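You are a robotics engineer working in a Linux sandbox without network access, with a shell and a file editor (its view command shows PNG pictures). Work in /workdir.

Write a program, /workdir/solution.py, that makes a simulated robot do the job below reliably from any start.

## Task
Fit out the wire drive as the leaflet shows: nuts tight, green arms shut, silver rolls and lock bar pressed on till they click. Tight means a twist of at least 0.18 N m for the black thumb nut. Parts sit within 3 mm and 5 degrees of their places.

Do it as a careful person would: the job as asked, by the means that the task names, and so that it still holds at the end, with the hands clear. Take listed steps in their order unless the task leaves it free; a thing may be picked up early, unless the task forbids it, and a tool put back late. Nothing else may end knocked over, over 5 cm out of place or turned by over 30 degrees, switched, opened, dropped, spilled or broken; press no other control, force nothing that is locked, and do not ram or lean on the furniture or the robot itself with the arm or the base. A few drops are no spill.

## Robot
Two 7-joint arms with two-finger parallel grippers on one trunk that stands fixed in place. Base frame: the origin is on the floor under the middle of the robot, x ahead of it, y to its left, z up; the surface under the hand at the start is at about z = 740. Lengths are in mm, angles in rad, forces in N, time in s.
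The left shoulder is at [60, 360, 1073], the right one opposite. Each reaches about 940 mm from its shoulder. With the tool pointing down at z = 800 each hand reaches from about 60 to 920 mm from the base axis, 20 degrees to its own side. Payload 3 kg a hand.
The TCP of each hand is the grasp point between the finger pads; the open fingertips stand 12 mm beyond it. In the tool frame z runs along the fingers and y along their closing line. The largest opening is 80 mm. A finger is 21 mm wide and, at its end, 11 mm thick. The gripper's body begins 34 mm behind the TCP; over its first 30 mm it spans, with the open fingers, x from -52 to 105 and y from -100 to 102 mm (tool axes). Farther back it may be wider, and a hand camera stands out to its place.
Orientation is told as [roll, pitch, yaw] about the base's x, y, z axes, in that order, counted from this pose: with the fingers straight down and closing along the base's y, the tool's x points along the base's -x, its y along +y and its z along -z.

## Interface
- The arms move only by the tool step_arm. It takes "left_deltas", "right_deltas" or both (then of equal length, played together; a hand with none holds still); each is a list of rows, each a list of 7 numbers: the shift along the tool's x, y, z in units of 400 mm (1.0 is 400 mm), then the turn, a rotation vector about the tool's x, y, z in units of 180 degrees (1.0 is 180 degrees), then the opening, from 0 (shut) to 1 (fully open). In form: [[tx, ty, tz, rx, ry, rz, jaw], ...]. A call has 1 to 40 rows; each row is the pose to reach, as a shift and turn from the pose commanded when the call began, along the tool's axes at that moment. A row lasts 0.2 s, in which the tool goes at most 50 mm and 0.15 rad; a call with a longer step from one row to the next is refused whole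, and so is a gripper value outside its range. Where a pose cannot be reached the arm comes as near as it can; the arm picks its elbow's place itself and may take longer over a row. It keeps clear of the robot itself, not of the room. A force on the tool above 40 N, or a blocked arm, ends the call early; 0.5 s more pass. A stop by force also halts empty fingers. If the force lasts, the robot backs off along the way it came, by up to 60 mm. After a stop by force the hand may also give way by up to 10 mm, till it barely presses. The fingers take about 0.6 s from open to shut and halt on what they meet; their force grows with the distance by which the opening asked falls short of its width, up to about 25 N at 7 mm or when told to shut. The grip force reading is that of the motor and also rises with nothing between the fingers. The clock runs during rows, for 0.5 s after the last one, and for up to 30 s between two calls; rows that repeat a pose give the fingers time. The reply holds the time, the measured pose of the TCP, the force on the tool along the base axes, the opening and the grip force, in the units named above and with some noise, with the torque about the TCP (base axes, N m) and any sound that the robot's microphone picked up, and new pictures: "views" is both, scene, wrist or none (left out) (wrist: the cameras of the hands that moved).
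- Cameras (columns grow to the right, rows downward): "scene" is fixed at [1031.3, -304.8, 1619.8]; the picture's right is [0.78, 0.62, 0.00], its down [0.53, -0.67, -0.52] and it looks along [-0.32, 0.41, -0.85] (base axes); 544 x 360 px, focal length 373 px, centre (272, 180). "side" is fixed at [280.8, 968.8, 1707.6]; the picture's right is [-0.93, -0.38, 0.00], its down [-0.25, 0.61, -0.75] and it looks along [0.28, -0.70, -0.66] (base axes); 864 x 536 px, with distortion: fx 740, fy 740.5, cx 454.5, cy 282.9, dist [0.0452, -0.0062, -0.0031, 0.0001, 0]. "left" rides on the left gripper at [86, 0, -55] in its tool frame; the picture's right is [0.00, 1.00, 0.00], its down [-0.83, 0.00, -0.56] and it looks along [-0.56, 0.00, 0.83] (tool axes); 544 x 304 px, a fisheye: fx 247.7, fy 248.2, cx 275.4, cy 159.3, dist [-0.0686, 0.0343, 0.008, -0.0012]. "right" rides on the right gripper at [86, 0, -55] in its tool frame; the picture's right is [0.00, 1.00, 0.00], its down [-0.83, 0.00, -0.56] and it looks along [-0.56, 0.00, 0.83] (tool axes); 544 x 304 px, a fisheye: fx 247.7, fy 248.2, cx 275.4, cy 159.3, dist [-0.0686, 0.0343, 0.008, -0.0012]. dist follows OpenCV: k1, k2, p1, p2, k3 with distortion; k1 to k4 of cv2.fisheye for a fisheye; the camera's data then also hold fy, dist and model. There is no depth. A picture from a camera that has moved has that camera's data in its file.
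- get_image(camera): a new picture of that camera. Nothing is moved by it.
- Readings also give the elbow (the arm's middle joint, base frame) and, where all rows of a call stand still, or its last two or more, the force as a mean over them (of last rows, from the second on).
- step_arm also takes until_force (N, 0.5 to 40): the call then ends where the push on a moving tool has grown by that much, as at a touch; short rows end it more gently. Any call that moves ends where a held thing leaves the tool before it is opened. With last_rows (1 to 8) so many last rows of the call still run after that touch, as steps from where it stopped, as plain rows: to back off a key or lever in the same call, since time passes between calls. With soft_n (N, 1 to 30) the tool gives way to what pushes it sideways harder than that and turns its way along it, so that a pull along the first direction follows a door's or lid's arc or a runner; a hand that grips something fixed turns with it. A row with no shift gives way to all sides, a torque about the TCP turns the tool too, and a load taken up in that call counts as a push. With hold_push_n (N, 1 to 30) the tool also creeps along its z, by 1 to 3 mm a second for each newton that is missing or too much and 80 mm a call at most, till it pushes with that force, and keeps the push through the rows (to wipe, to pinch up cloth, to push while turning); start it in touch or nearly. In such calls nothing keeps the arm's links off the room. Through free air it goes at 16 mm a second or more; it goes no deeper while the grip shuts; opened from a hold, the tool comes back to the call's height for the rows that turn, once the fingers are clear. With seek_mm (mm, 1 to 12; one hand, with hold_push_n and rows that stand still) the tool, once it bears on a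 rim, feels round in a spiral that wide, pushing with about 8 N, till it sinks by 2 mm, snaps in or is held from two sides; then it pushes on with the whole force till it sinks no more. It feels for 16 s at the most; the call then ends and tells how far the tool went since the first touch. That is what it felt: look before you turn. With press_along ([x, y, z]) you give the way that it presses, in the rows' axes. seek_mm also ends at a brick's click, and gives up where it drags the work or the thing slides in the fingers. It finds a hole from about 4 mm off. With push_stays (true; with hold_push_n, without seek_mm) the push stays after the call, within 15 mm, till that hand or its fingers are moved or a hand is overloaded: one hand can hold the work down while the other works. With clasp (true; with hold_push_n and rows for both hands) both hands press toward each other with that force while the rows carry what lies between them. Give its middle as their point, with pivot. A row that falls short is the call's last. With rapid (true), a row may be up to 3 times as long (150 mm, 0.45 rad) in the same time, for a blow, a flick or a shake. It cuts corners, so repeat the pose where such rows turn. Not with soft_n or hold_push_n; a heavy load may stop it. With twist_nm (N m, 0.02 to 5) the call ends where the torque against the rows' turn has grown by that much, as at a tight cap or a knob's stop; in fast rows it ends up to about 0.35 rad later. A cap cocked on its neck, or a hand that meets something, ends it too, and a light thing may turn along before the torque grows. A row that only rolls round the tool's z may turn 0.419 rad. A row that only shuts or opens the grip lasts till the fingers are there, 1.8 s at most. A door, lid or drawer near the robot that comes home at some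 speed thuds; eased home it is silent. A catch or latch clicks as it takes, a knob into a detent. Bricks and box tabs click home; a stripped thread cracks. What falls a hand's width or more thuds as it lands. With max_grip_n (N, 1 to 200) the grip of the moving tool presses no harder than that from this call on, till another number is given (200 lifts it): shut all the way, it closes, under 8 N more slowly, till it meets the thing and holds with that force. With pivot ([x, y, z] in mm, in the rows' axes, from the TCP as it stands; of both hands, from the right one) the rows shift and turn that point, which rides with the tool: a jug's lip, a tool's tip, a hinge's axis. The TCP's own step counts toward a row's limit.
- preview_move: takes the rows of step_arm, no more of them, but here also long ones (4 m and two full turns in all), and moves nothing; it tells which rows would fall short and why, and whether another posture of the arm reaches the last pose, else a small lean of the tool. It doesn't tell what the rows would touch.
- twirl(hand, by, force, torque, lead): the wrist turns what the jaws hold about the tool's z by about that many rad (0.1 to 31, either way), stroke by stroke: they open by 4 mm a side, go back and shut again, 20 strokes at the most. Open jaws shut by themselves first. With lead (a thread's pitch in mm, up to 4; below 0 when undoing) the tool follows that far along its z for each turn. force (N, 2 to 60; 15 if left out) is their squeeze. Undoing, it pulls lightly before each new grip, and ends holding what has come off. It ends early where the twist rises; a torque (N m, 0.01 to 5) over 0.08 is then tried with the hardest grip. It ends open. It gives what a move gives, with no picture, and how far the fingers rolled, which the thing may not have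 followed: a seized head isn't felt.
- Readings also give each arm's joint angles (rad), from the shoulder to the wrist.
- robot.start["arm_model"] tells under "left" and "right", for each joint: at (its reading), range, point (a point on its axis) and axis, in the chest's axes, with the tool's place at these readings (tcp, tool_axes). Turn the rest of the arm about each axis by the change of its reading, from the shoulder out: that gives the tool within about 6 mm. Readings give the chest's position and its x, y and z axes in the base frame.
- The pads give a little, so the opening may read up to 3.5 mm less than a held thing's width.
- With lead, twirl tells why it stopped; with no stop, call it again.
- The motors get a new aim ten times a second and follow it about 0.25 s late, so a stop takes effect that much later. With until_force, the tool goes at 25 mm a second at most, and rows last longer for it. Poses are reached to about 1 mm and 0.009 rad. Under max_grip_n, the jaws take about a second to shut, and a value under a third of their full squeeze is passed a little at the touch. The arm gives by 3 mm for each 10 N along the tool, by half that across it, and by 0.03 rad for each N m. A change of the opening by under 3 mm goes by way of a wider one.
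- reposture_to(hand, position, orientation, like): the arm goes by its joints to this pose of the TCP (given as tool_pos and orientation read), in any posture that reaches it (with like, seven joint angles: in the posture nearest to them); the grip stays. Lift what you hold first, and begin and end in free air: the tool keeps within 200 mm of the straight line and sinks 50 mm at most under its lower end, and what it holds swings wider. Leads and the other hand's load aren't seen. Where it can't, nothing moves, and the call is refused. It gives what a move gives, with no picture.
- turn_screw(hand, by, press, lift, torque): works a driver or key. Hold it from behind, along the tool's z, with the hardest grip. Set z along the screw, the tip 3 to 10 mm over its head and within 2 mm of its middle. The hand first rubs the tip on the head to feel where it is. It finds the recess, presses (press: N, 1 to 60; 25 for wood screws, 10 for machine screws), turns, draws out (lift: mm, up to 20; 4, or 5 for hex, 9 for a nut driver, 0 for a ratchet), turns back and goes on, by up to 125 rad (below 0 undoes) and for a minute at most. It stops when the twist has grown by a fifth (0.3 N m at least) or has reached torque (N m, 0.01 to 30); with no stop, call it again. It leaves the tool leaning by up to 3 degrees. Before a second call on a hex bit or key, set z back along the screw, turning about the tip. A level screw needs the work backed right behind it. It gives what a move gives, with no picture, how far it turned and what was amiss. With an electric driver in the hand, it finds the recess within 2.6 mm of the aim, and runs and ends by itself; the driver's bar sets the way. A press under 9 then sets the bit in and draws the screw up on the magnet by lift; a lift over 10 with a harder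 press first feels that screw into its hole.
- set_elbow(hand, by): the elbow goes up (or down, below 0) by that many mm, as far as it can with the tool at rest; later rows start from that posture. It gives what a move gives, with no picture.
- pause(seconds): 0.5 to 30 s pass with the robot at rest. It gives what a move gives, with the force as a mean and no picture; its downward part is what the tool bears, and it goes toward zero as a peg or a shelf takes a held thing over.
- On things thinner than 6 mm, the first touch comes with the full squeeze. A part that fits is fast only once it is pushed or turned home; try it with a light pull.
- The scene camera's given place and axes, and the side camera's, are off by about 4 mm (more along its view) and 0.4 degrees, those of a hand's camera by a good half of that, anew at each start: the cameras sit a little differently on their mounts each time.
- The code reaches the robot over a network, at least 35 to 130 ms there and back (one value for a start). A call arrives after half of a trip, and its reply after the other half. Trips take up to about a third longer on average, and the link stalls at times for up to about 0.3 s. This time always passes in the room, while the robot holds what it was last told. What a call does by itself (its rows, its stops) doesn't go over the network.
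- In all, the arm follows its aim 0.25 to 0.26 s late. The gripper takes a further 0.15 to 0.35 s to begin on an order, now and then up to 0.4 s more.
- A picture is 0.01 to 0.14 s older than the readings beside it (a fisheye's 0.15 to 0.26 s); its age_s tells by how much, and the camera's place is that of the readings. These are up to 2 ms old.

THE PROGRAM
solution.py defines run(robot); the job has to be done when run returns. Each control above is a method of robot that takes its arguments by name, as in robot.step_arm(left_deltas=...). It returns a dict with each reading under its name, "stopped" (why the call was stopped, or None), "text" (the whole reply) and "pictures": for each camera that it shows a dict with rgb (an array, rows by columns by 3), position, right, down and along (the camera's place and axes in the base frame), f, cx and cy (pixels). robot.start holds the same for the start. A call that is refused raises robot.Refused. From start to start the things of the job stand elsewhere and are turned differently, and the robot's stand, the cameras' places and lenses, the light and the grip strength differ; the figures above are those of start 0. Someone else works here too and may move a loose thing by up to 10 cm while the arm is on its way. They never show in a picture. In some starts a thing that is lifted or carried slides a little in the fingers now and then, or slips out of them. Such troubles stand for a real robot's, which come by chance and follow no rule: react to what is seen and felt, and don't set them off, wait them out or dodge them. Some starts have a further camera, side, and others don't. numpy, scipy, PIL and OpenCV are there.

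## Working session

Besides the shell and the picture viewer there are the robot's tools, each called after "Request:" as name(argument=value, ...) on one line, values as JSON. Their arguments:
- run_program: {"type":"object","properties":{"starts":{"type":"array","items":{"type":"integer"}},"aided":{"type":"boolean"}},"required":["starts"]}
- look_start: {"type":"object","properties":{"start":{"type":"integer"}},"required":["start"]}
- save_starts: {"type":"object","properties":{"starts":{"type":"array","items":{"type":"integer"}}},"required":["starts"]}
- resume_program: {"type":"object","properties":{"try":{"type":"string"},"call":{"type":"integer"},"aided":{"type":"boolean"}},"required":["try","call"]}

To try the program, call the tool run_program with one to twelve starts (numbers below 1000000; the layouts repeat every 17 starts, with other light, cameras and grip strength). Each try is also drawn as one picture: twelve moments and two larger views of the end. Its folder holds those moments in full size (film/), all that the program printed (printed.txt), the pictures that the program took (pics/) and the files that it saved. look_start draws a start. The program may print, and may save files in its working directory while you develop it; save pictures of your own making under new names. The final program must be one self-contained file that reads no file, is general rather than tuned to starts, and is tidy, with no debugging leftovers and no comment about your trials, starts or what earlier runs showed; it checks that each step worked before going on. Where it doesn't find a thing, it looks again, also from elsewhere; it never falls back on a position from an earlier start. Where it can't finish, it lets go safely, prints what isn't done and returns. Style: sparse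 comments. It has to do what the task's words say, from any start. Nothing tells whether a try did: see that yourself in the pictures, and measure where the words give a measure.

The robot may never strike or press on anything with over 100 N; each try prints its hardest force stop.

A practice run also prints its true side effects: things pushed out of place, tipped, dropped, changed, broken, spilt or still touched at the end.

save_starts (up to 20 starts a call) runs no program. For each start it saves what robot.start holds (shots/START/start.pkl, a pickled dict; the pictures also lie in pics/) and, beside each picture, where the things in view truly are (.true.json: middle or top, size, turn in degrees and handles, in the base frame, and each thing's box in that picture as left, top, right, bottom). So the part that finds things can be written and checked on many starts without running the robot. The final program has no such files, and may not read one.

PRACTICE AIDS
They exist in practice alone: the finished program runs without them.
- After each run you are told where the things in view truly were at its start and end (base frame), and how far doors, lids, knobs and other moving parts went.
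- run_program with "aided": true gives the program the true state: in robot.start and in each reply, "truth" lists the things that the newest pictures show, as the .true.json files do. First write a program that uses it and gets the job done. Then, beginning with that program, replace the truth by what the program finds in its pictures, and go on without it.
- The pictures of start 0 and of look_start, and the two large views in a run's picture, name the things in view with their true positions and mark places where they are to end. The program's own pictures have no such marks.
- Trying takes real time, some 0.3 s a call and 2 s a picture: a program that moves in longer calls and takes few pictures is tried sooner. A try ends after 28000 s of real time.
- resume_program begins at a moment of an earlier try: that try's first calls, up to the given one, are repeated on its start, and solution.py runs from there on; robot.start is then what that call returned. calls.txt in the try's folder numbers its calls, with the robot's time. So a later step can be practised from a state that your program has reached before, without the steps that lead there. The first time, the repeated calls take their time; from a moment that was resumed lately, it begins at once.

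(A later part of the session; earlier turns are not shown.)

```bash
cd /workdir; cat src/a_shapes.py; cat src/c_stray.py
```

```text
"""Fits out the wire drive: gold rolls, thumb nuts, guides, arms, silver rolls, lock bar.

Lengths are in mm and angles in rad. Poses are 4x4 matrices in the base frame; a tool
pose is also written as a stance, (x, y, z, yaw, pitch, roll).
"""
import itertools
from contextlib import suppress
from dataclasses import dataclass
from functools import cache, cached_property

import cv2
import numpy as np
from scipy import ndimage
from scipy.optimize import least_squares
from scipy.spatial.transform import Rotation

PI = np.pi
TIGHT = 0.18
TOOL_DOWN = np.diag([-1.0, 1.0, -1.0, 1.0])


class GiveUp(Exception):
    pass


class Dropped(Exception):
    def __init__(self, kind, start, end):
        super().__init__(kind.name)
        self.kind, self.way = kind, np.linspace(start, end, 1 + int(length(end - start) / 70))


# ---------------------------------------------------------------- geometry

def frame(x=0.0, y=0.0, z=0.0, yaw=0.0, pitch=0.0, roll=0.0):
    cy, sy, cp, sp = np.cos(yaw), np.sin(yaw), np.cos(pitch), np.sin(pitch)
    cr, sr = np.cos(roll), np.sin(roll)
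    return np.array([[cy * cp, cy * sp * sr - sy * cr, cy * sp * cr + sy * sr, x],
                     [sy * cp, sy * sp * sr + cy * cr, sy * sp * cr - cy * sr, y],
                     [-sp, cp * sr, cp * cr, z],
                     [0, 0, 0, 1.0]])


def nudge(shift, rotation):
    pose = frame(*shift)
    pose[:3, :3] = Rotation.from_rotvec(rotation).as_matrix()
    return pose


def turned(pose, shift, rotation=(0, 0, 0)):
    """The pose shifted, and turned about its own origin, along the outer axes."""
    result = nudge((0, 0, 0), rotation) @ pose
    result[:3, 3] = pose[:3, 3] + shift
    return result


def turn_between(start, end):
    return Rotation.align_vectors([end], [start])[0].as_rotvec()


def stance_at(x, y, z, yaw=0.0, pitch=0.0, roll=0.0):
    return np.array([x, y, z, yaw, pitch, roll], float)


def raised(stance, height):
    return stance + stance_at(0, 0, height)


def tool_frame(stance):
    return frame(*stance) @ TOOL_DOWN


def inverse(pose):
    return np.linalg.inv(pose)


def apply(pose, points):
    return np.asarray(points, float) @ pose[:3, :3].T + pose[:3, 3]


def rotation_vector(pose):
    return Rotation.from_matrix(pose[:3, :3]).as_rotvec()


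def heading(vector):
    return np.arctan2(vector[1], vector[0])


def wrap(angle, period=2 * PI):
    return (angle + period / 2) % period - period / 2


def length(vectors):
    return np.linalg.norm(vectors, axis=-1)


def lattice(*axes):
    return np.array(list(itertools.product(*axes)), float)


class Prism:
    """An upright convex solid; edges names those that show: top, bottom, sides."""

    def __init__(self, outline, low, high, edges, solid):
        self.outline, self.low, self.high = outline, low, high
        self.edges, self.solid = edges, solid
        count = len(outline)
        self.corners = np.c_[np.tile(outline, (2, 1)), np.repeat([low, high], count)]
        self.sides = np.roll(outline, -1, 0) - outline
        walls = np.c_[self.sides[:, 1], -self.sides[:, 0], np.zeros(count)]
        walls /= length(walls)[:, None]
        self.normals = np.vstack([walls, [0, 0, 1], [0, 0, -1]])
        self.offsets = np.r_[(walls[:, :2] * outline).sum(1), high, -low]

    def depths(self, points):
        return (self.offsets - points @ self.normals.T).min(1)

    def hides(self, points, eye):
        outside = points @ self.normals.T - self.offsets + 0.25
        rate = (eye - points) @ self.normals.T
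        crossing = -outside / np.where(rate == 0, 1e-9, rate)
        return np.where(rate < 0, crossing, 0).max(1) < np.where(rate >= 0, crossing, 1).min(1)

    def edge_points(self, eye, spacing):
        """Rows of (point, direction) along the edges that can be seen from the eye."""
        facing = self.normals @ eye > self.offsets
        walls, lines = facing[:-2], []
        for i, (corner, side) in enumerate(zip(self.outline, self.sides)):
            if 't' in self.edges and (walls[i] or facing[-2]):
                lines.append((*corner, self.high, *side, 0))
            if 'b' in self.edges and (walls[i] or facing[-1]):
                lines.append((*corner, self.low, *side, 0))
            if 's' in self.edges and walls[i] != walls[i - 1]:
                lines.append((*corner, self.low, 0, 0, self.high - self.low))
        rows = []
        for line in np.array(lines):
            size = length(line[3:])
            count = max(1, int(size / spacing))
            rows += [(*(line[:3] + line[3:] * (k + 0.5) / count), *line[3:] / size)
                     for k in range(count)]
        return np.array(rows).reshape(-1, 6)


def disc(x, y, radius, low, high, edges='', solid=True):
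    count = 36 if radius > 10 else 18
    angles = np.arange(count) * 2 * PI / count
    outline = np.c_[x + radius * np.cos(angles), y + radius * np.sin(angles)]
    return Prism(outline, low, high, edges, solid)


def block(x, y, long, wide, low, high, edges='', solid=True, yaw=0.0):
    corners = np.array([[1, -1, 0], [1, 1, 0], [-1, 1, 0], [-1, -1, 0]]) * [long / 2, wide / 2, 0]
    return Prism(apply(frame(x, y, 0, yaw), corners)[:, :2], low, high, edges, solid)


def link(end, wide, low, high, edges):
    return block(end[0] / 2, end[1] / 2, length(end), wide, low, high, edges, yaw=heading(end))


# ---------------------------------------------------------------- the kit

@dataclass(eq=False)
class Kind:
    name: str
    colour: str
    size: tuple
    shapes: list
    grip_height: float
    round: bool = False
    faces_alike: bool = False

    @cached_property
    def corners(self):
        return np.vstack([shape.corners for shape in self.shapes if shape.solid])

    @cached_property
    def filling(self):
        """Points all through the part."""
        points = lattice(*(np.linspace(-size / 2, size / 2, int(size / 4) + 2) for size in self.size))
        return points[length(points[:, :2]) < self.size[0] / 2 + 1] if self.round else points

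    def core(self, closing, firm):
        """Points that pads closing along this line can bear on, as seen along it."""
        if self.round and abs(closing[2]) < 0.7:
            low = self.shapes[0].low if firm else -self.size[2] / 2
            return lattice((0,), (0,), np.linspace(low, self.size[2] / 2, 9))
        return self.filling * (0.8 if self.round else 1)

    @property
    def coats(self):
        """The colour of each solid."""
        return [self.colour, 'gold', 'gold'] if self is NUT else [self.colour]

    def attitude(self, up):
        """From the upward direction in the part's axes: quarter turns short of upright, and tilt."""
        x, y, z = np.moveaxis(np.abs(up), -1, 0)
        side = np.hypot(x, y) if self.round else np.maximum(x, y)
        turns = np.where(z > side, 2 * (up[..., 2] < 0), 1 + ((y > x) & (self is BAR)))
        return turns, np.arccos(np.clip(np.maximum(z, side), 0, 1))


def roll(name, colour, bore):
    shapes = [disc(0, 0, 19.7, -6, 6, 'tb'), disc(0, 0, bore, 5.9, 6, 't', solid=False)]
    return Kind(name, colour, (40, 40, 12), shapes, 8.5, round=True, faces_alike=True)


def guide(colour, shade):
    return Kind(colour + ' guide', shade, (24, 12, 34), [block(0, 0, 24, 12, -17, 17, 'tbs')], 12)


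GOLD = roll('gold roll', 'gold', 8.8)
SILVER = roll('silver roll', 'pale', 5.4)
NUT = Kind('thumb nut', 'dark', (28, 28, 24),
           [disc(0, 0, 13.8, -1.3, 12, 'tbs'), disc(0, 0, 11.3, -12, -9.5, 'b'),
            disc(0, 0, 8, -9.5, -1.3)], 8.5, round=True)
GUIDES = BLUE, YELLOW, WHITE = guide('blue', 'blue'), guide('yellow', 'yellow'), guide('white', 'pale')
BAR = Kind('lock bar', 'red', (78, 22, 16), [block(0, 0, 78, 22, -8, 8, 'tbs')], 7, faces_alike=True)
KINDS = (GOLD, NUT, BLUE, YELLOW, WHITE, SILVER, BAR)

# The drive's frame lies on top of its plate, midway between the arms' pivots; x points
# from the gears to the handles and y to the side marked IN.
PLATE_HEIGHT = 40
PIVOT_Y = 92
ARM_OPEN = PI / 4
ROLL_PIN = np.array([-24.6, -55.9])
HANDLE = np.array([18.6, -67.8])


def drive_shapes():
    shapes = [block(-12.9, 0, 184.2, 228.8, -10, 0, 't'),
              block(-12.9, 0, 170, 215, -PLATE_HEIGHT, -10),
              block(-32, 0, 82, 280, -PLATE_HEIGHT, -35),
              disc(18.8, 0, 7.9, 0, 23.9, 'tsb'), disc(18.8, 0, 4.2, 23.9, 37.5, 'ts')]
    for y in (-88.3, 88.3):
        shapes.append(block(-95, y, 12.5, 34.5, 0, 0.1, 't', solid=False))
    for y in (-36, 36):
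        shapes += [disc(-65.5, y, 19.6, 0, 6.3, 't'), disc(-65.5, y, 7.6, 6.3, 17.8, 'tsb'),
                   disc(-65.5, y, 2.9, 17.8, 32, 'ts')]
    for y in (-78, 0, 78):
        shapes += [block(-45.1, y, 18.7, 30.7, 0, 9.2, 't'),
                   block(-45.1, y, 14, 25.9, 9.1, 9.2, 't', solid=False)]
    return shapes


def arm_shapes(side):
    pin, handle = ROLL_PIN * [1, side], HANDLE * [1, side]
    return [disc(0, 0, 12, 0, 5.9, 't'), disc(*pin, 15, 0, 5.9, 't'),
            link(pin, 16, 0, 5.9, 't'), link(handle, 13.8, 0, 5.9, 't'),
            disc(*handle, 7.8, 0, 23.6, 'ts'), disc(*handle, 4.3, 23.6, 35.6, 'ts'),
            disc(*pin, 3.9, 5.9, 19, 'ts'), disc(0, 0, 6, 5.9, 10)]


def arm_frame(side, angle):
    return frame(0, side * PIVOT_Y, 0, side * angle)


DRIVE = drive_shapes()
ARMS = {1: arm_shapes(1), -1: arm_shapes(-1)}


@dataclass(eq=False)
class Seat:
    label: str
    kind: Kind
    place: tuple
    lead_in: float
    push: float
    clicks: bool = False
    hand_yaw: float = -PI / 2


# In the leaflet's order; lead_in is the height above its place at which a part meets it.
GOLD_SEATS = [Seat('left gold roll', GOLD, (-65.5, 36, 12.2), 26, 6),
              Seat('right gold roll', GOLD, (-65.5, -36, 12.2), 26, 6)]
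NUT_SEATS = [Seat('left thumb nut', NUT, (-65.5, 36, 30.2), 14, 4),
             Seat('right thumb nut', NUT, (-65.5, -36, 30.2), 14, 4)]
GUIDE_SEATS = [Seat('blue guide', BLUE, (-45.1, 78, 17), 9.2, 6),
               Seat('white guide', WHITE, (-45.1, -78, 17), 9.2, 6),
               Seat('yellow guide', YELLOW, (-45.1, 0, 17), 9.2, 6)]
SILVER_SEATS = [Seat('left silver roll', SILVER, (-24.6, 36.1, 12), 13, 12, True, 0),
                Seat('right silver roll', SILVER, (-24.6, -36.1, 12), 13, 12, True, 0)]
BAR_SEAT = Seat('lock bar', BAR, (18.7, 0, 32), 13.5, 12, clicks=True)
SEATS = GOLD_SEATS + NUT_SEATS + GUIDE_SEATS + SILVER_SEATS + [BAR_SEAT]


@dataclass(eq=False)
class Part:
    kind: Kind
    pose: np.ndarray
    score: float = 1.0
    tumbled: bool = False

    @property
    def upright(self):
        turns, tilt = self.kind.attitude(self.pose[2, :3])
        return turns == 0 and tilt < 0.06

    @property
    def centre(self):
        return self.pose[:3, 3]

    @property
    def body(self):
        return self.kind.shapes, self.pose

    def orient_like(self, pose):
        """Of the poses that look the same, takes the one nearest to this."""
        rolls = (0, PI) if self.kind.faces_alike else (0,)
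        self.pose = max((self.pose @ frame(yaw=yaw, roll=roll) for yaw in (0, PI) for roll in rolls),
                        key=lambda own: (own * pose)[:3, :3].sum(0) @ (1, 0, 3))

    def overlaps(self, other):
        own, theirs = apply(self.pose, self.kind.filling), apply(other.pose, other.kind.corners)
        level = (own[:, 2] > theirs[:, 2].min() + 3) & (own[:, 2] < theirs[:, 2].max() - 3)
        return (length(own[level, :2] - other.centre[:2]) < 0.4 * other.kind.size[1]).any()


# ---------------------------------------------------------------- parts that have fallen

LYING = [frame(), frame(roll=PI), frame(pitch=PI / 2), frame(roll=PI / 2)]
HOLE_HEIGHT = -5


def laid_down(kind, pose, level):
    """The nearest pose in which the part lies flat at this level."""
    up = pose[2, :3]
    axis = np.argmax(np.abs(up))
    face = np.eye(3)[axis] * np.sign(up[axis])
    if kind.round:
        face = np.array([0, 0, np.sign(up[2])]) if abs(up[2]) > 0.7 else up * [1, 1, 0]
    flat = turned(pose, 0, turn_between(pose[:3, :3] @ face, (0, 0, 1)))
    flat[2, 3] += level - apply(flat, kind.corners)[:, 2].min()
    return flat


def pale_on_plate(view, greys, bare):
    """Lit or shaded, a pale part is warmer in tint than the plate; returns that mask, shade and green cast."""
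    light = view.image.mean(2)
    shade = light / np.median(light[bare])
    warm, green = np.moveaxis(view.casts - np.percentile(view.casts[bare], 40, 0), 2, 0)
    creamy = (warm > np.where(shade < 0.5, 0.09, 0.04)) & (green < 0.1) & (shade > 0.25)
    shiny = (light > 240) | (shade > 1.5) & (grow(ndimage.binary_opening(creamy, iterations=2), 8) > 0)
    return ndimage.binary_opening(greys & (creamy | shiny)), shade, green


class Evidence:
    """What a view tells of a part in an unknown pose: pixels count for it or against it."""

    def __init__(self, scene, view, kind):
        def covered(bodies, margin=2):
            return grow(view.cover(bodies), margin) > 0

        self.view, self.kind = view, kind
        masks, light = view.colours(), view.image.mean(2)
        parts, arms = [part.body for part in scene.parts()], scene.drive_bodies()[1:]
        drive, known = covered(scene.drive_bodies()), covered(parts + scene.leaflet)
        plate = covered([(DRIVE[:1], scene.drive)], 0) & view.clear
        scene.note_free(view, masks['bench'] & ~drive)
        beyond = ~drive & ~map_value(scene.extent(), view.on_level(view.camera.pixels, scene.bench))
        lit = np.median(light[masks['bench']] if masks['bench'].any() else light)
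        masks['dark'] |= light < 0.3 * lit
        greys = plate & (masks['pale'] | masks['dark'])
        pale, shade, green = pale_on_plate(view, greys, greys & ~known if (greys & ~known).any() else view.clear)
        masks['pale'] = masks['pale'] & ~drive | pale
        masks['dark'] &= ~drive | plate & (shade < 0.5)
        twins = covered([part.body for part in scene.parts() if part.kind.colour == kind.colour] + scene.leaflet)
        favour, against = 1.0 * ~(beyond | twins), np.where(plate, -0.6, np.where(drive, -0.2, -1.0))
        if kind.colour == 'pale':
            metal = [(DRIVE[3:], scene.drive)] + [(shapes[-3:], pose) for shapes, pose in arms]
            favour[covered(metal, 3) & ~covered(parts, 0)] *= 0.3
            favour[known & (shade < 1.1)] = 0
            # It may look dark in the hand's shadow, and green beside an arm.
            against[masks['dark'] & ~drive & ~beyond | plate & ((shade < 0.25) | (green > 0.1) & ~covered(arms))] = 0
        elif kind not in (BAR, BLUE):
            favour[known] = 0
        if kind is SILVER:
            # Bare metal mirrors what is round it.
            against[drive & ~plate & (shade > 0.7) & ~masks['bench']] = 0
            against[masks['bench'] & (light < 0.8 * lit)] = -0.3
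        self.weights = {colour: np.float32(np.where(masks[colour], favour, against * ~known) * view.clear)
                        for colour in kind.coats}
        self.votes = np.max(list(self.weights.values()), 0)
        self.plate, self.beside = plate, masks['bench'] | drive | known | beyond

    def spots(self, scene):
        """Places of blobs that could be the part."""
        labels, count = ndimage.label(ndimage.binary_opening(self.votes > 0.5, iterations=2))
        for blob in (labels == k + 1 for k in range(count)):
            level = scene.drive[2, 3] if self.plate[blob].mean() > 0.5 else scene.bench
            spot = self.view.on_level(np.argwhere(blob).mean(0)[::-1], level + 10)
            distance = length(spot - self.view.eye)
            area = blob.sum() * (distance / self.view.camera.focal[0]) ** 2
            rim = (grow(blob, 6) > grow(blob, 2)) & self.view.clear
            if distance < 420 and 150 < area < 3 * np.prod(sorted(self.kind.size)[1:]):
                if self.beside[rim].mean() > 0.5:
                    yield spot

    def support(self, pose):
        """The sum of the weights under the part's silhouette, and its area, both in mm2."""
        eye = apply(inverse(pose), self.view.eye)
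        layers = sorted(zip(self.kind.shapes, self.kind.coats),
                        key=lambda layer: abs((layer[0].low + layer[0].high) / 2 - eye[2]))
        origin = np.round(self.view.project(pose[:3, 3])) - 80
        taken, total = np.zeros((161, 161), np.uint8), 0.0
        for shape, colour in layers:
            before = taken.copy()
            self.view.paint(taken, apply(pose, shape.corners), origin)
            rows, cols = np.nonzero(taken > before)
            total += ndimage.map_coordinates(self.weights[colour], [rows + origin[1], cols + origin[0]], order=0).sum()
        return np.array([total, taken.sum()]) * (length(eye) / self.view.camera.focal[0]) ** 2


def climb(merit, pose, steps):
    best = merit(pose)
    for shift, turn in steps:
        moves = [move for move in np.diag(np.repeat([shift, turn], 3)) if move.any()]
        for _ in range(8):
            start = best
            for move, sign in itertools.product(moves, (1, -1)):
                trial = turned(pose, sign * move[:3], sign * move[3:])
                if (value := merit(trial)) > best:
                    best, pose = value, trial
            if best == start:
                break
    return best, pose


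def hole_shows(view, pose):
    """How plainly the view shows the wire hole of a guide in this pose."""
    side = np.sign(pose[:3, 0] @ (view.eye - pose[:3, 3]))
    hole = apply(pose, (12 * side, 0, HOLE_HEIGHT))
    facing = side * pose[:3, 0] @ (view.eye - hole) / length(view.eye - hole)
    return (facing > 0.2) * view.sample(view.dots, hole[None])[0]


def fit_stray(scene, views, kind, spot):
    """The best pose for a part that lies anyhow near the spot."""
    clues = [Evidence(scene, view, kind) for view in views]
    grid = lattice(range(-45, 46, 3), range(-45, 46, 3), range(6, 76, 3)) + [*spot[:2], scene.bench]
    votes = sum(clue.view.sample(cv2.blur(clue.votes, (15, 15)), grid) for clue in clues)
    middle = grid[np.argmax(ndimage.uniform_filter(votes.reshape(31, 31, -1), 3))]

    def merit(pose):
        return sum(clue.support(pose)[0] for clue in clues)

    def refined(guess, slack=(3, 3, 3, 0.2, 0.2, 0.2), reaches=(5, 3, 2), bonus=0.0):
        pose, share = align_part(views, kind, guess, slack, scene.bodies(), reaches)
        total, area = sum(clue.support(pose) for clue in clues)
        depths = scene.intrusion(apply(pose, kind.filling))
        overlap = max(depths.max() - 3, 0) / 20 + 3 * max(np.mean(depths > 0) - 0.3, 0)
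        afloat = 0.15 * (depths.max() < -6)
        return Part(kind, pose, (total / max(area, 1) + share) / 2 + bonus - overlap - afloat, tumbled=True)

    if kind.round:
        starts = LYING[:1 + (kind is NUT)] + [frame(yaw=k * PI / 4) @ LYING[2] for k in range(8 if kind is NUT else 4)]
    else:
        starts = [frame(yaw=k * PI / 4) @ lying for k in range(4) for lying in (LYING[0], *LYING[2:])]
    rough = [climb(merit, frame(*middle) @ start, [(5, 0), (3, 0.3)]) for start in starts]
    fits = []
    for _, pose in sorted(rough, key=lambda found: -found[0])[:4]:
        _, pose = climb(merit, pose, [(2, 0.15), (1, 0.07)])
        fits.append(refined(pose))
        for level in (scene.bench, scene.drive[2, 3]):
            flat = laid_down(kind, pose, level)
            if abs(flat[2, 3] - pose[2, 3]) < 7:
                fits.append(refined(flat, (3, 3, 0, 0, 0, 0.2), bonus=0.06))
    best = max(fits, key=lambda part: part.score)
    best = max(best, refined(best.pose, reaches=(8, 6, 4, 3, 2)), key=lambda part: part.score)
    if kind in GUIDES:
        best.pose = max(best.pose, best.pose @ frame(roll=PI),
                        key=lambda pose: sum(hole_shows(view, pose) for view in views))
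    return best


def find_slide(view, load, others):
    """How far a held part has slid along the fingers; None if it isn't seen to be held squarely."""
    def slid(by):
        return view.tool @ frame(z=by) @ load.pose

    if load.kind in GUIDES:
        slides = np.arange(-12, 10.1, 0.5)
        marks = np.array([hole_shows(view, slid(by)) for by in slides])
        slide = np.median(slides[marks > 0.8 * marks.max()]) if marks.max() > 0.3 else None
        return slide if slide is not None and slide > -6 else None
    fits = [align_part([view], load.kind, slid(by), (0.7, 0.7, 3, 0, 0.04, 0), others, axes=view.tool[:3, :3])
            for by in (0, 3, -3, 6, 9)]
    slides = np.array([(pose - slid(0))[:3, 3] @ view.tool[:3, 2] for pose, _ in fits])
    shares = np.array([share for _, share in fits]) - 0.005 * np.abs(slides)
    return slides[shares.argmax()] if shares.max() > 0.45 else None
```

```bash
cd /workdir; cat src/c_scene.py; cat src/d_hand.py
```

```text
# ---------------------------------------------------------------- the bench and what is on it

CELL = 2.5
MAP_ORIGIN = np.array([250.0, -750.0])
MAP_SHAPE = (400, 640)
MAP_POINTS = np.indices(MAP_SHAPE).transpose(1, 2, 0) * CELL + MAP_ORIGIN


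def map_level(z):
    return np.dstack([MAP_POINTS, np.full(MAP_SHAPE, float(z))])


def map_value(grid, points):
    cells = np.round((points[..., :2] - MAP_ORIGIN) / CELL).astype(int)
    return grid[np.clip(cells[..., 0], 0, MAP_SHAPE[0] - 1), np.clip(cells[..., 1], 0, MAP_SHAPE[1] - 1)]


def draw_outline(grid, points, origin, value=1, cell=CELL):
    cells = np.round((points[:, 1::-1] - origin[::-1]) / cell * 16).astype(np.int32)
    cv2.fillConvexPoly(grid, cv2.convexHull(cells), float(value), shift=4)


def resting_poses(kind):
    """The ways in which a part can lie, each with its lowest point at z = 0."""
    yaws = [0.0] if kind.round else np.arange(0, PI, PI / 12)
    return [frame(0, 0, kind.size[2] / 2, yaw) for yaw in yaws]


def match_outline(view, votes, known, kind, rests, pixels):
    """Slides a part, as seen from straight above, over a blob; returns the best match.

    Walls take on the bench's colour, so the top face counts most.
    """
    top = apply(rests[0], kind.corners)[:, 2].max()
    spots = view.on_level(pixels, top)[:, :2]
    middle = spots.mean(0)
    slant = (view.eye[:2] - middle) / (view.eye[2] - top)
    half = int(max(kind.size) * 0.55 + max(kind.size) * min(length(slant), 2.5) + 8)
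    low, high = spots.min(0) - half, spots.max(0) + half + 1
    points = np.dstack(np.meshgrid(*map(np.arange, low, high), top, indexing='ij'))
    votes, known = view.sample(votes * known, points), view.sample(known.astype(np.float32), points)
    best = Part(kind, rests[0], 0)
    for rest in rests:
        corners = apply(rest, kind.corners)
        depth = top - corners[:, 2:]
        flat = corners[:, :2] + (view.eye[:2] - middle - corners[:, :2]) * depth / (view.eye[2] - top + depth)
        face, whole = np.zeros((2, 2 * half + 1, 2 * half + 1), np.uint8)
        draw_outline(face, flat[depth[:, 0] < 5], np.full(2, -half), cell=1)
        draw_outline(whole, flat, np.full(2, -half), cell=1)
        inside, ring = face + 0.15 * (whole - face), grow(whole, 4) - grow(whole, 1)
        hits, seen, spill, seen_ring = (
            cv2.matchTemplate(image, np.float32(stencil / stencil.sum()), cv2.TM_CCORR)
            for stencil in (inside, ring) for image in (votes, known))
        score = hits / np.maximum(seen, 0.5) - 1.5 * spill / (seen_ring + 0.1) - 0.2 * (1 - seen)
        cell = np.unravel_index(score.argmax(), score.shape)
        if score[cell] > best.score:
            best = Part(kind, frame(*(low + half + cell)) @ rest, float(score[cell]))
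    return best


def refine_on_bench(view, part, others):
    pose, share = align_part([view], part.kind, part.pose, (3, 3, 0, 0, 0, 0.3), others, (4, 2.5, 2))
    return Part(part.kind, pose, (part.score + share) / 2)


def best_apart(parts):
    """Of parts that claim the same place, or are one seen twice, keeps the best match; best first."""
    kept = []
    for part in sorted(parts, key=lambda part: -part.score - part.tumbled):
        if not any(part.overlaps(other) or part.kind is other.kind and length(part.centre - other.centre) < 22
                   for other in kept):
            kept.append(part)
    return kept


class Scene:
    def __init__(self, bench):
        self.bench = bench
        self.drive = None
        self.arm_angles = {1: ARM_OPEN, -1: ARM_OPEN}
        self.leaflet = []
        self.loose = []
        self.fitted = {}
        self.free = np.zeros(MAP_SHAPE, bool)
        self.paper_edge = np.zeros((0, 2))

    def seat_pose(self, seat):
        return self.drive @ frame(*seat.place, PI / 2)

    def drive_bodies(self, drive=None, angles=None):
        drive = self.drive if drive is None else drive
        angles = angles or self.arm_angles
        return [(DRIVE, drive)] + [(ARMS[side], drive @ arm_frame(side, angles[side])) for side in ARMS]

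    def parts(self):
        return self.loose + list(self.fitted.values())

    def bodies(self, without=None):
        return self.drive_bodies() + self.leaflet + [part.body for part in self.parts() if part is not without]

    def intrusion(self, points):
        """How deep each point lies in the bench or anything known."""
        depths = [shape.depths(apply(inverse(pose), points))
                  for shapes, pose in self.bodies() for shape in shapes if shape.solid]
        return np.max([self.bench - points[:, 2], *depths], 0)

    def extent(self):
        """A map of the bench's whole top."""
        labels, _ = ndimage.label(ndimage.binary_opening(self.free, iterations=2))
        sizes = np.bincount(labels.ravel())
        grid = np.zeros(MAP_SHAPE, np.uint8)
        draw_outline(grid, MAP_POINTS[self.free & (labels > 0) & (sizes[labels] > 0.2 * sizes[1:].max())], MAP_ORIGIN)
        return grid > 0

    def open_arms(self):
        return [side for side, angle in self.arm_angles.items() if abs(angle) > 0.025]

    def drive_clear(self):
        return all(part.centre[2] < self.drive[2, 3] for part in self.loose)

    def missing(self, kind):
        return (sum(seat.kind is kind and seat not in self.fitted for seat in SEATS)
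                - sum(part.kind is kind for part in self.loose))

    def heights(self, without=None, margins=(1, 2, 4)):
        """Height maps with the obstacles widened by so many cells."""
        grid = np.full(MAP_SHAPE, self.bench, np.float32)
        solids = [apply(pose, shape.corners) for shapes, pose in self.bodies(without) for shape in shapes]
        for corners in sorted(solids, key=lambda corners: corners[:, 2].max()):
            draw_outline(grid, corners, MAP_ORIGIN, corners[:, 2].max())
        return [grow(grid, cells) for cells in margins]

    def spot_drive(self, view):
        """Finds the two open green arms in a view from above."""
        z = self.bench + PLATE_HEIGHT
        green = view.sample(view.colours()['green'], map_level(z + 5)).astype(np.float32)
        best = 0.5
        for yaw in np.arange(-PI, PI, PI / 45):
            stencil = np.zeros((101, 101), np.float32)
            for shapes, pose in self.drive_bodies(frame(yaw=yaw))[1:]:
                for shape in shapes:
                    draw_outline(stencil, apply(pose, shape.corners), np.full(2, -50 * CELL), 1)
            _, score, _, (col, row) = cv2.minMaxLoc(
                cv2.matchTemplate(green + np.float32(0.01), stencil, cv2.TM_CCORR_NORMED))
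            if score > best:
                best, self.drive = score, frame(*MAP_POINTS[row + 50, col + 50], z, yaw)
        return self.drive is not None

    def fit_drive(self, views, reaches, place=False, mount=False):
        """Fits the arms' angles and, if asked, the drive's place and the camera's mount."""
        camera = views[0].camera
        drive, angles, old_mount = self.drive, self.arm_angles, camera.mount
        slack = np.r_[0.2, 0.2, np.array([20, 20, 10, 0.1])[:4 * place],
                      np.array([3, 3, 3, 0.006, 0.006, 0.006])[:6 * mount]]

        def model(x):
            self.arm_angles = {1: angles[1] + x[0], -1: angles[-1] + x[1]}
            if place:
                self.drive = drive @ frame(*x[2:6])
                self.bench = self.drive[2, 3] - PLATE_HEIGHT
            if mount:
                camera.mount = old_mount @ nudge(x[-6:-3], x[-3:])
            return self.drive_bodies()

        return align(views, model, slack, reaches, [part.body for part in self.parts()])[1]

    def measure_arms(self, view):
        green = view.colours()['green']
        spine = np.vstack([np.linspace((0, 0), end, 12) for end in (ROLL_PIN, HANDLE)])

        def cover(side, angle):
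            points = np.c_[spine * [1, side], np.full(len(spine), 5.9)]
            return view.sample(green, apply(self.drive @ arm_frame(side, angle), points)).sum()

        angles = np.arange(-0.1, 1.1, 0.02)
        for side in ARMS:
            counts = np.array([cover(side, angle) for angle in angles])
            self.arm_angles[side] = np.median(angles[counts >= counts.max() - 2])
        self.fit_drive([view], (8, 5, 3, 2))

    def note_leaflet(self, view, masks, off_drive):
        """Fits the leaflet's foot to the line along which paper meets the bench."""
        labels, count = ndimage.label(masks['pale'] & off_drive)
        depth = np.maximum(-(view.camera.rays @ view.pose[2, :3]), 0.2)
        areas = ndimage.sum(((view.eye[2] - self.bench) / view.camera.focal[0]) ** 2 / depth ** 3,
                            labels, np.arange(count + 1))
        paper = (areas > 6000)[labels] & (labels > 0)
        rows, cols = np.nonzero(paper & (grow(masks['bench'], 1) > 0))
        points = view.on_level(np.c_[cols, rows], self.bench)[:, :2]
        near = length(points - self.drive[:2, 3]) < 500
        self.paper_edge = np.unique(np.vstack([self.paper_edge, np.round(points[near] / 3) * 3]), axis=0)
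        best, foot = 25, None
        for yaw in np.arange(-0.8, 0.8, 0.01):
            back = self.paper_edge @ [np.cos(yaw), np.sin(yaw)]
            counts = np.convolve(np.bincount(np.clip(back / 2, 0, None).astype(int), minlength=3), [1, 1, 1], 'same')
            if counts.max() > best:
                best, foot = counts.max(), frame(yaw=yaw) @ frame(2 * counts.argmax() + 1, 0, self.bench)
        if foot is None:
            return
        local = apply(inverse(foot), np.c_[self.paper_edge, np.full(len(self.paper_edge), self.bench)])
        middle = np.median(local[np.abs(local[:, 0]) < 4, 1])
        spans = np.arange(0, 420, CELL)
        ends = []
        for side in (-1, 1):
            probe = apply(foot, np.c_[spans * 0 + 14, middle + side * spans, spans * 0])
            bare = np.r_[map_value(self.free, probe), True].argmax()
            ends.append(middle + side * bare * CELL)
        if ends[1] - ends[0] < 100:
            return
        steps = [block(96 + 0.05 * z, np.mean(ends), 193 - 0.7 * z, ends[1] - ends[0], z, z + 12)
                 for z in range(0, 265, 12)]
        self.leaflet = [(steps, foot)]

    def note_free(self, view, bench):
        plain = cv2.erode(np.uint8(bench), np.ones((3, 3)))
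        in_range = length(map_level(self.bench) - view.eye) < 3 * (view.eye[2] - self.bench)
        self.free |= (view.sample(plain, map_level(self.bench)) > 0) & in_range

    def note(self, view):
        """Updates the free bench, the leaflet and the loose parts from one view."""
        masks = view.colours()
        drive = self.drive_bodies() + [part.body for part in self.fitted.values()]
        off_drive = grow(view.cover(drive), 3) == 0
        self.note_free(view, masks['bench'] & off_drive)
        if view.eye[2] > self.bench + 180:
            self.note_leaflet(view, masks, off_drive)
        known = view.clear & off_drive & (grow(view.cover(self.leaflet), 2) == 0)
        found = self.find_parts(view, masks, known)
        kept = []
        for old in self.loose:
            top = apply(old.pose, old.kind.filling)
            top = top[top[:, 2] > top[:, 2].max() - 1]
            if not (self.shows(view, old, known) and view.sample(masks['bench'], top).mean() > 0.6):
                kept.append(old)
        self.loose = []
        for part in best_apart(found + kept):
            if self.missing(part.kind) > 0 or part.score > 0.8 or part.tumbled:
                self.loose.append(part)
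        return found

    def in_range(self, view, point, stretch=1.0):
        return length(point - view.eye) < stretch * min(430, 2.2 * (view.eye[2] - self.bench))

    def find_parts(self, view, masks, known):
        matches = []
        for kind in KINDS:
            mask = cv2.morphologyEx(np.uint8(masks[kind.colour] & known), cv2.MORPH_OPEN, np.ones((3, 3)))
            votes = ndimage.binary_fill_holes(mask)
            labels, count = ndimage.label(votes)
            for blob in (labels == k + 1 for k in range(count)):
                matches += self.match_blob(view, np.float32(votes), known, kind, blob, masks['bench'])
        refined = [refine_on_bench(view, part, self.drive_bodies()) for part in matches
                   if not any(other.score > part.score + 0.1 and other.overlaps(part) for other in matches)]
        return [part for part in best_apart(refined) if part.score > 0.68 and self.shows(view, part, known)]

    def match_blob(self, view, votes, known, kind, blob, bench):
        """Matches for a blob of one colour, which may be made of up to three parts."""
        for _ in range(3):
            pixels = np.argwhere(blob)[:, ::-1]
            if len(pixels) < 25:
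                return
            spot = view.on_level(pixels.mean(0), self.bench)
            area = len(pixels) * (length(spot - view.eye) / view.camera.focal[0]) ** 2
            if not (0.3 * kind.size[0] * kind.size[1] < area < 5000 and self.in_range(view, spot, 1.15)
                    and bench[(grow(blob, 4) > 0) & ~blob].mean() > 0.2):
                return
            rests = [frame(z=self.bench) @ rest for rest in resting_poses(kind)]
            part = match_outline(view, votes, known, kind, rests, pixels)
            if part.score < 0.55:
                return
            yield part
            blob = blob & (grow(view.cover([part.body]), 2) == 0)

    def shows(self, view, part, known):
        """Whether enough of the part is in the picture to tell what and where it is."""
        points = apply(part.pose, part.kind.corners * 1.15)
        return (view.sample(view.camera.in_lens, points).all() and self.in_range(view, part.centre)
                and view.sample(known, apply(part.pose, part.kind.filling)).mean() > 0.85)


# ---------------------------------------------------------------- the arms

def finger_points(opening):
    tips = lattice((-10.5, -5, 0, 5, 10.5), (0, 4, 8, 12), (12,))
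    edges = lattice((-10.5, 0, 10.5), (0, 6, 12), (6, 0, -8))
    flare = np.vstack([lattice((-10.5, -5, 0, 5, 10.5), (12 + out,), (-3 - out,)) for out in (4, 8, 13)])
    one = np.vstack([tips, edges, flare]) + [0, opening / 2, 0]
    return np.vstack([one, one * [1, -1, 1]])


def body_points():
    palm = lattice(range(-18, 19, 6), range(-84, 85, 6), (-22.5,))
    body = lattice((-28, -14, 0, 14, 28), range(-99, 100, 6), (-33,))
    mounts = lattice((*range(-50, -29, 7), *range(35, 106, 7)), range(-30, 31, 6), (-33,))
    mounts[:, 2] -= 0.7 * np.maximum(mounts[:, 0] - 75, 0)
    back = lattice((-52,), range(-96, 97, 12), (-50, -65, -85))
    wrist = lattice((-55, 55), range(-96, 97, 24), (-110, -160, -210))
    return np.vstack([palm, body, mounts, back, wrist])


BODY_POINTS = body_points()
HOUSING_POINTS = lattice((-45, -15, 15, 45), (-45, -15, 15, 45), (0, 45, 90, 130))


class Hand:
    UPPER_ARM, FOREARM, WRIST_LENGTH, WRIST_OFFSET = 326.6, 392.8, 207, 88

    def __init__(self, robot, name):
        self.robot, self.name = robot, name
        self.side = 1 if name == 'left' else -1
        model = robot.start['arm_model'][name]
        self.shoulder = np.add(robot.start['chest position'], model['point'][0])
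        self.joint_ranges = model['range']
        self.sounds = ''
        self.read(robot.start)
        self.aim = self.tool
        self.jaw = min(80.0, self.opening)
        self.camera = Camera(robot.start['pictures'][name], self.tool)
        self.load = self.lifted_at = None

    def read(self, reply):
        self.reply, self.stopped = reply, reply['stopped'] or ''
        roll, pitch, yaw = reply[self.name + '_orientation']
        self.tool = frame(*reply[self.name + '_tool_pos'], yaw, pitch, roll) @ TOOL_DOWN
        self.opening = max(0.0, reply[self.name + '_opening'])
        self.force = np.array(reply[self.name + '_wrist_force'])
        self.torque = np.array(reply[self.name + '_ft_torque'])
        self.last_joint = reply[self.name + '_joint angles'][6]
        self.sounds += ''.join(line for line in reply.get('text', '').splitlines() if line.startswith('heard'))

    @property
    def stance(self):
        """The commanded pose, with the yaw counted on from the wrist's angle."""
        position = self.aim[:3, 3]
        yaw, pitch, roll = Rotation.from_matrix((self.aim @ TOOL_DOWN)[:3, :3]).as_euler('ZYX')
        rough = heading(position - self.shoulder) + self.side * self.last_joint
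        return stance_at(*position, rough + wrap(yaw - rough), pitch, roll)

    def wrist(self, stance, forearm=None):
        """The wrist's centre as seen from the shoulder, and the way from there to the tool's axis."""
        along = tool_frame(stance)[:3, 2]
        flange = stance[:3] - self.WRIST_LENGTH * along - self.shoulder
        forearm = flange if forearm is None else forearm
        outward = forearm - along * (forearm @ along)
        outward /= np.copysign(length(outward), outward @ flange)
        return flange - self.WRIST_OFFSET * outward, outward

    def forearm_slope(self, wrist):
        span = length(wrist)
        cosine = (self.FOREARM ** 2 + span ** 2 - self.UPPER_ARM ** 2) / (2 * self.FOREARM * span)
        return np.arcsin(wrist[2] / span) - np.arccos(min(cosine, 1)) - 0.21

    def housing(self, stance):
        """Points of the wrist's housing, which stands out to one side; a straight wrist may swing it lower."""
        along = tool_frame(stance)[:3, 2]
        wrist, _ = self.wrist(stance)
        for _ in range(3):
            forearm = frame(yaw=heading(wrist), pitch=-self.forearm_slope(wrist))[:3, 0]
            wrist, outward = self.wrist(stance, forearm)
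        axes = [along, outward, self.side * np.cross(along, outward)]
        swing = 18 + 150 * max(0.7 - np.arccos(forearm @ along), 0) * length(along[:2])
        return self.shoulder + wrist + HOUSING_POINTS @ axes - [0, 0, swing]

    def reaches(self, stance, spare=2):
        """Checks the arm's length and the two wrist joints, with the elbow up."""
        across, _, along = tool_frame(stance)[:3, :3].T
        wrist, outward = self.wrist(stance)
        if not 220 < length(wrist) < self.UPPER_ARM + self.FOREARM - spare:
            return False
        bend = self.forearm_slope(wrist) - np.arctan2(along[2], along[:2] @ wrist[:2] / length(wrist[:2]))
        rough = stance[3] - heading(wrist)
        twist = rough + wrap(np.arctan2(np.cross(outward, across) @ along, -outward @ across) - rough)
        low, high = self.joint_ranges[6]
        return bend > self.joint_ranges[5][0] + 0.1 and low + 0.2 < self.side * twist < high - 0.25

    def play(self, stances, **options):
        """Runs one row for each stance; tells whether all of them ran."""
        for first in range(0, len(stances), 24):
            goals = [tool_frame(stance) for stance in stances[first:first + 24]]
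            steps = [inverse(self.aim) @ goal for goal in goals]
            rows = [np.r_[step[:3, 3] / 400, rotation_vector(step) / PI, self.jaw / 80].tolist()
                    for step in steps]
            extra = {key: value for key, value in options.items()
                     if key != 'views' or first + 24 >= len(stances)}
            self.read(self.robot.step_arm(**{self.name + '_deltas': rows}, **extra))
            error = inverse(goals[-1]) @ self.tool
            arrived = not self.stopped and length(error[:3, 3]) < 3 and length(rotation_vector(error)) < 0.03
            if arrived and 'hold_push_n' not in options:
                self.aim = goals[-1] @ nudge(0.2 * error[:3, 3], 0.2 * rotation_vector(error))
            else:
                self.aim = self.tool
            if self.load and self.opening < 6:
                kind, self.load = self.load.kind, None
                raise Dropped(kind, self.lifted_at, self.tool[:3, 3])
            if not arrived:
                return False
        return True

    def move(self, *waypoints, step=40, **options):
        """Goes through the stances in straight lines, easing into each."""
        stances, here = [], self.stance
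        for goal in map(np.asarray, waypoints):
            change = goal - here
            count = int(np.ceil(max(length(change[:3]) / step, length(change[3:]) / 0.12, 1e-6)))
            shares = np.arange(1, count + 1) / count
            if step > 10 and length(change[:3]) > 12:
                shares = np.r_[shares[:-1], 1 - 0.4 / count, 1 - 0.1 / count, 1]
            stances += [here + change * share for share in shares]
            here = goal
        if 'views' in options:
            stances.append(here)
        return self.play(stances, **options)

    def stay(self, rows, **options):
        return self.play([self.stance] * rows, **options)

    def set_jaw(self, opening, **options):
        self.jaw = float(np.clip(opening, 0, 80))
        self.stay(3, **options)

    def rise(self, height, step=4, **options):
        return self.move(raised(self.stance, height), step=step, **options)

    def descend(self, stance):
        """Feels its way down to the stance; a touch just short of it will do."""
        for _ in range(2):
            if self.move(stance, step=2.5, until_force=6) or self.stopped:
                break
        return length(self.tool[:3, 3] - stance[:3]) < 3

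    def press(self, force, rows=4, **options):
        """Pushes along the fingers, then takes the strain off."""
        self.stay(rows, hold_push_n=force, **options)
        self.rise(np.clip(0.3 * self.force[2], 0.1, 5))
        self.aim = self.tool

    def view(self):
        """The picture of the last call, or else a new one."""
        if self.name not in self.reply.get('pictures', {}):
            self.stay(1, views='wrist')
        return View(self.camera, self.reply['pictures'][self.name]['rgb'], self.tool, self.opening)

    def clearance(self, heights, stance, opening=None, wide=True):
        """How far the hand is above all that lies under it: as it is now, or empty at this opening."""
        tool = tool_frame(stance)
        groups = [(apply(tool, finger_points(opening or max(self.jaw, self.opening))), 0),
                  (apply(tool, BODY_POINTS), 1), (self.housing(stance), 1)]
        if self.load and not opening:
            groups.append((apply(tool @ self.load.pose, self.load.kind.filling), 0))
        return min((points[:, 2] - map_value(heights[margin + wide], points)).min() for points, margin in groups)

    def drawn_in(self, stance, reach=740):
        out = stance[:2] - self.shoulder[:2]
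        return np.r_[self.shoulder[:2] + out * min(1, reach / length(out)), stance[2:]]

    def route(self, start, goal):
        """Corners of a way that stays in reach: leaning tools are drawn in before they turn."""
        if all(self.reaches(stance, 0) for stance in np.linspace(start, goal, 12)[1:-1]):
            return [start, goal]
        first, last = self.drawn_in(start), self.drawn_in(goal)
        upright = [stance_at(*corner[:3], self.side * min(self.side * corner[3], 2.1)) for corner in (first, last)]
        return [start, first, *upright, last, goal]

    def way_to(self, goal, heights):
        """Up, across above everything on the way, and down to the goal."""
        start = self.stance
        if length(goal[:2] - start[:2]) < 6 and length(goal[3:] - start[3:]) < 0.05:
            return [goal]
        corners = self.route(start, goal)
        level = -np.inf
        for here, there in zip(corners, corners[1:]):
            count = 2 + int(length(there[:2] - here[:2]) / 6 + length(there[3:] - here[3:]) / 0.06)
            for stance in np.linspace(here, there, count):
                level = max(level, stance[2] + 9 - self.clearance(heights, stance))
        lifted = [np.r_[corner[:2], max(corner[2], level), corner[3:]] for corner in corners]
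        way = [start, *lifted, goal]
        return [there for here, there in zip(way, way[1:]) if length(there - here) > 0.01]

    def lift_elbow(self):
        self.read(self.robot.set_elbow(hand=self.name, by=250))
        self.aim = self.tool

    def travel(self, goal, heights, **options):
        if abs(goal[4]) > 0.5:
            # The elbow drifts down by itself, and a leaning tool leaves no room for that.
            self.rise(10)
            self.lift_elbow()
            self.move(*self.way_to(raised(goal, 30), heights))
            self.lift_elbow()
        for _ in range(2):
            arrived = self.move(*self.way_to(goal, heights), **options)
            if arrived or self.stopped:
                break
        return arrived
```

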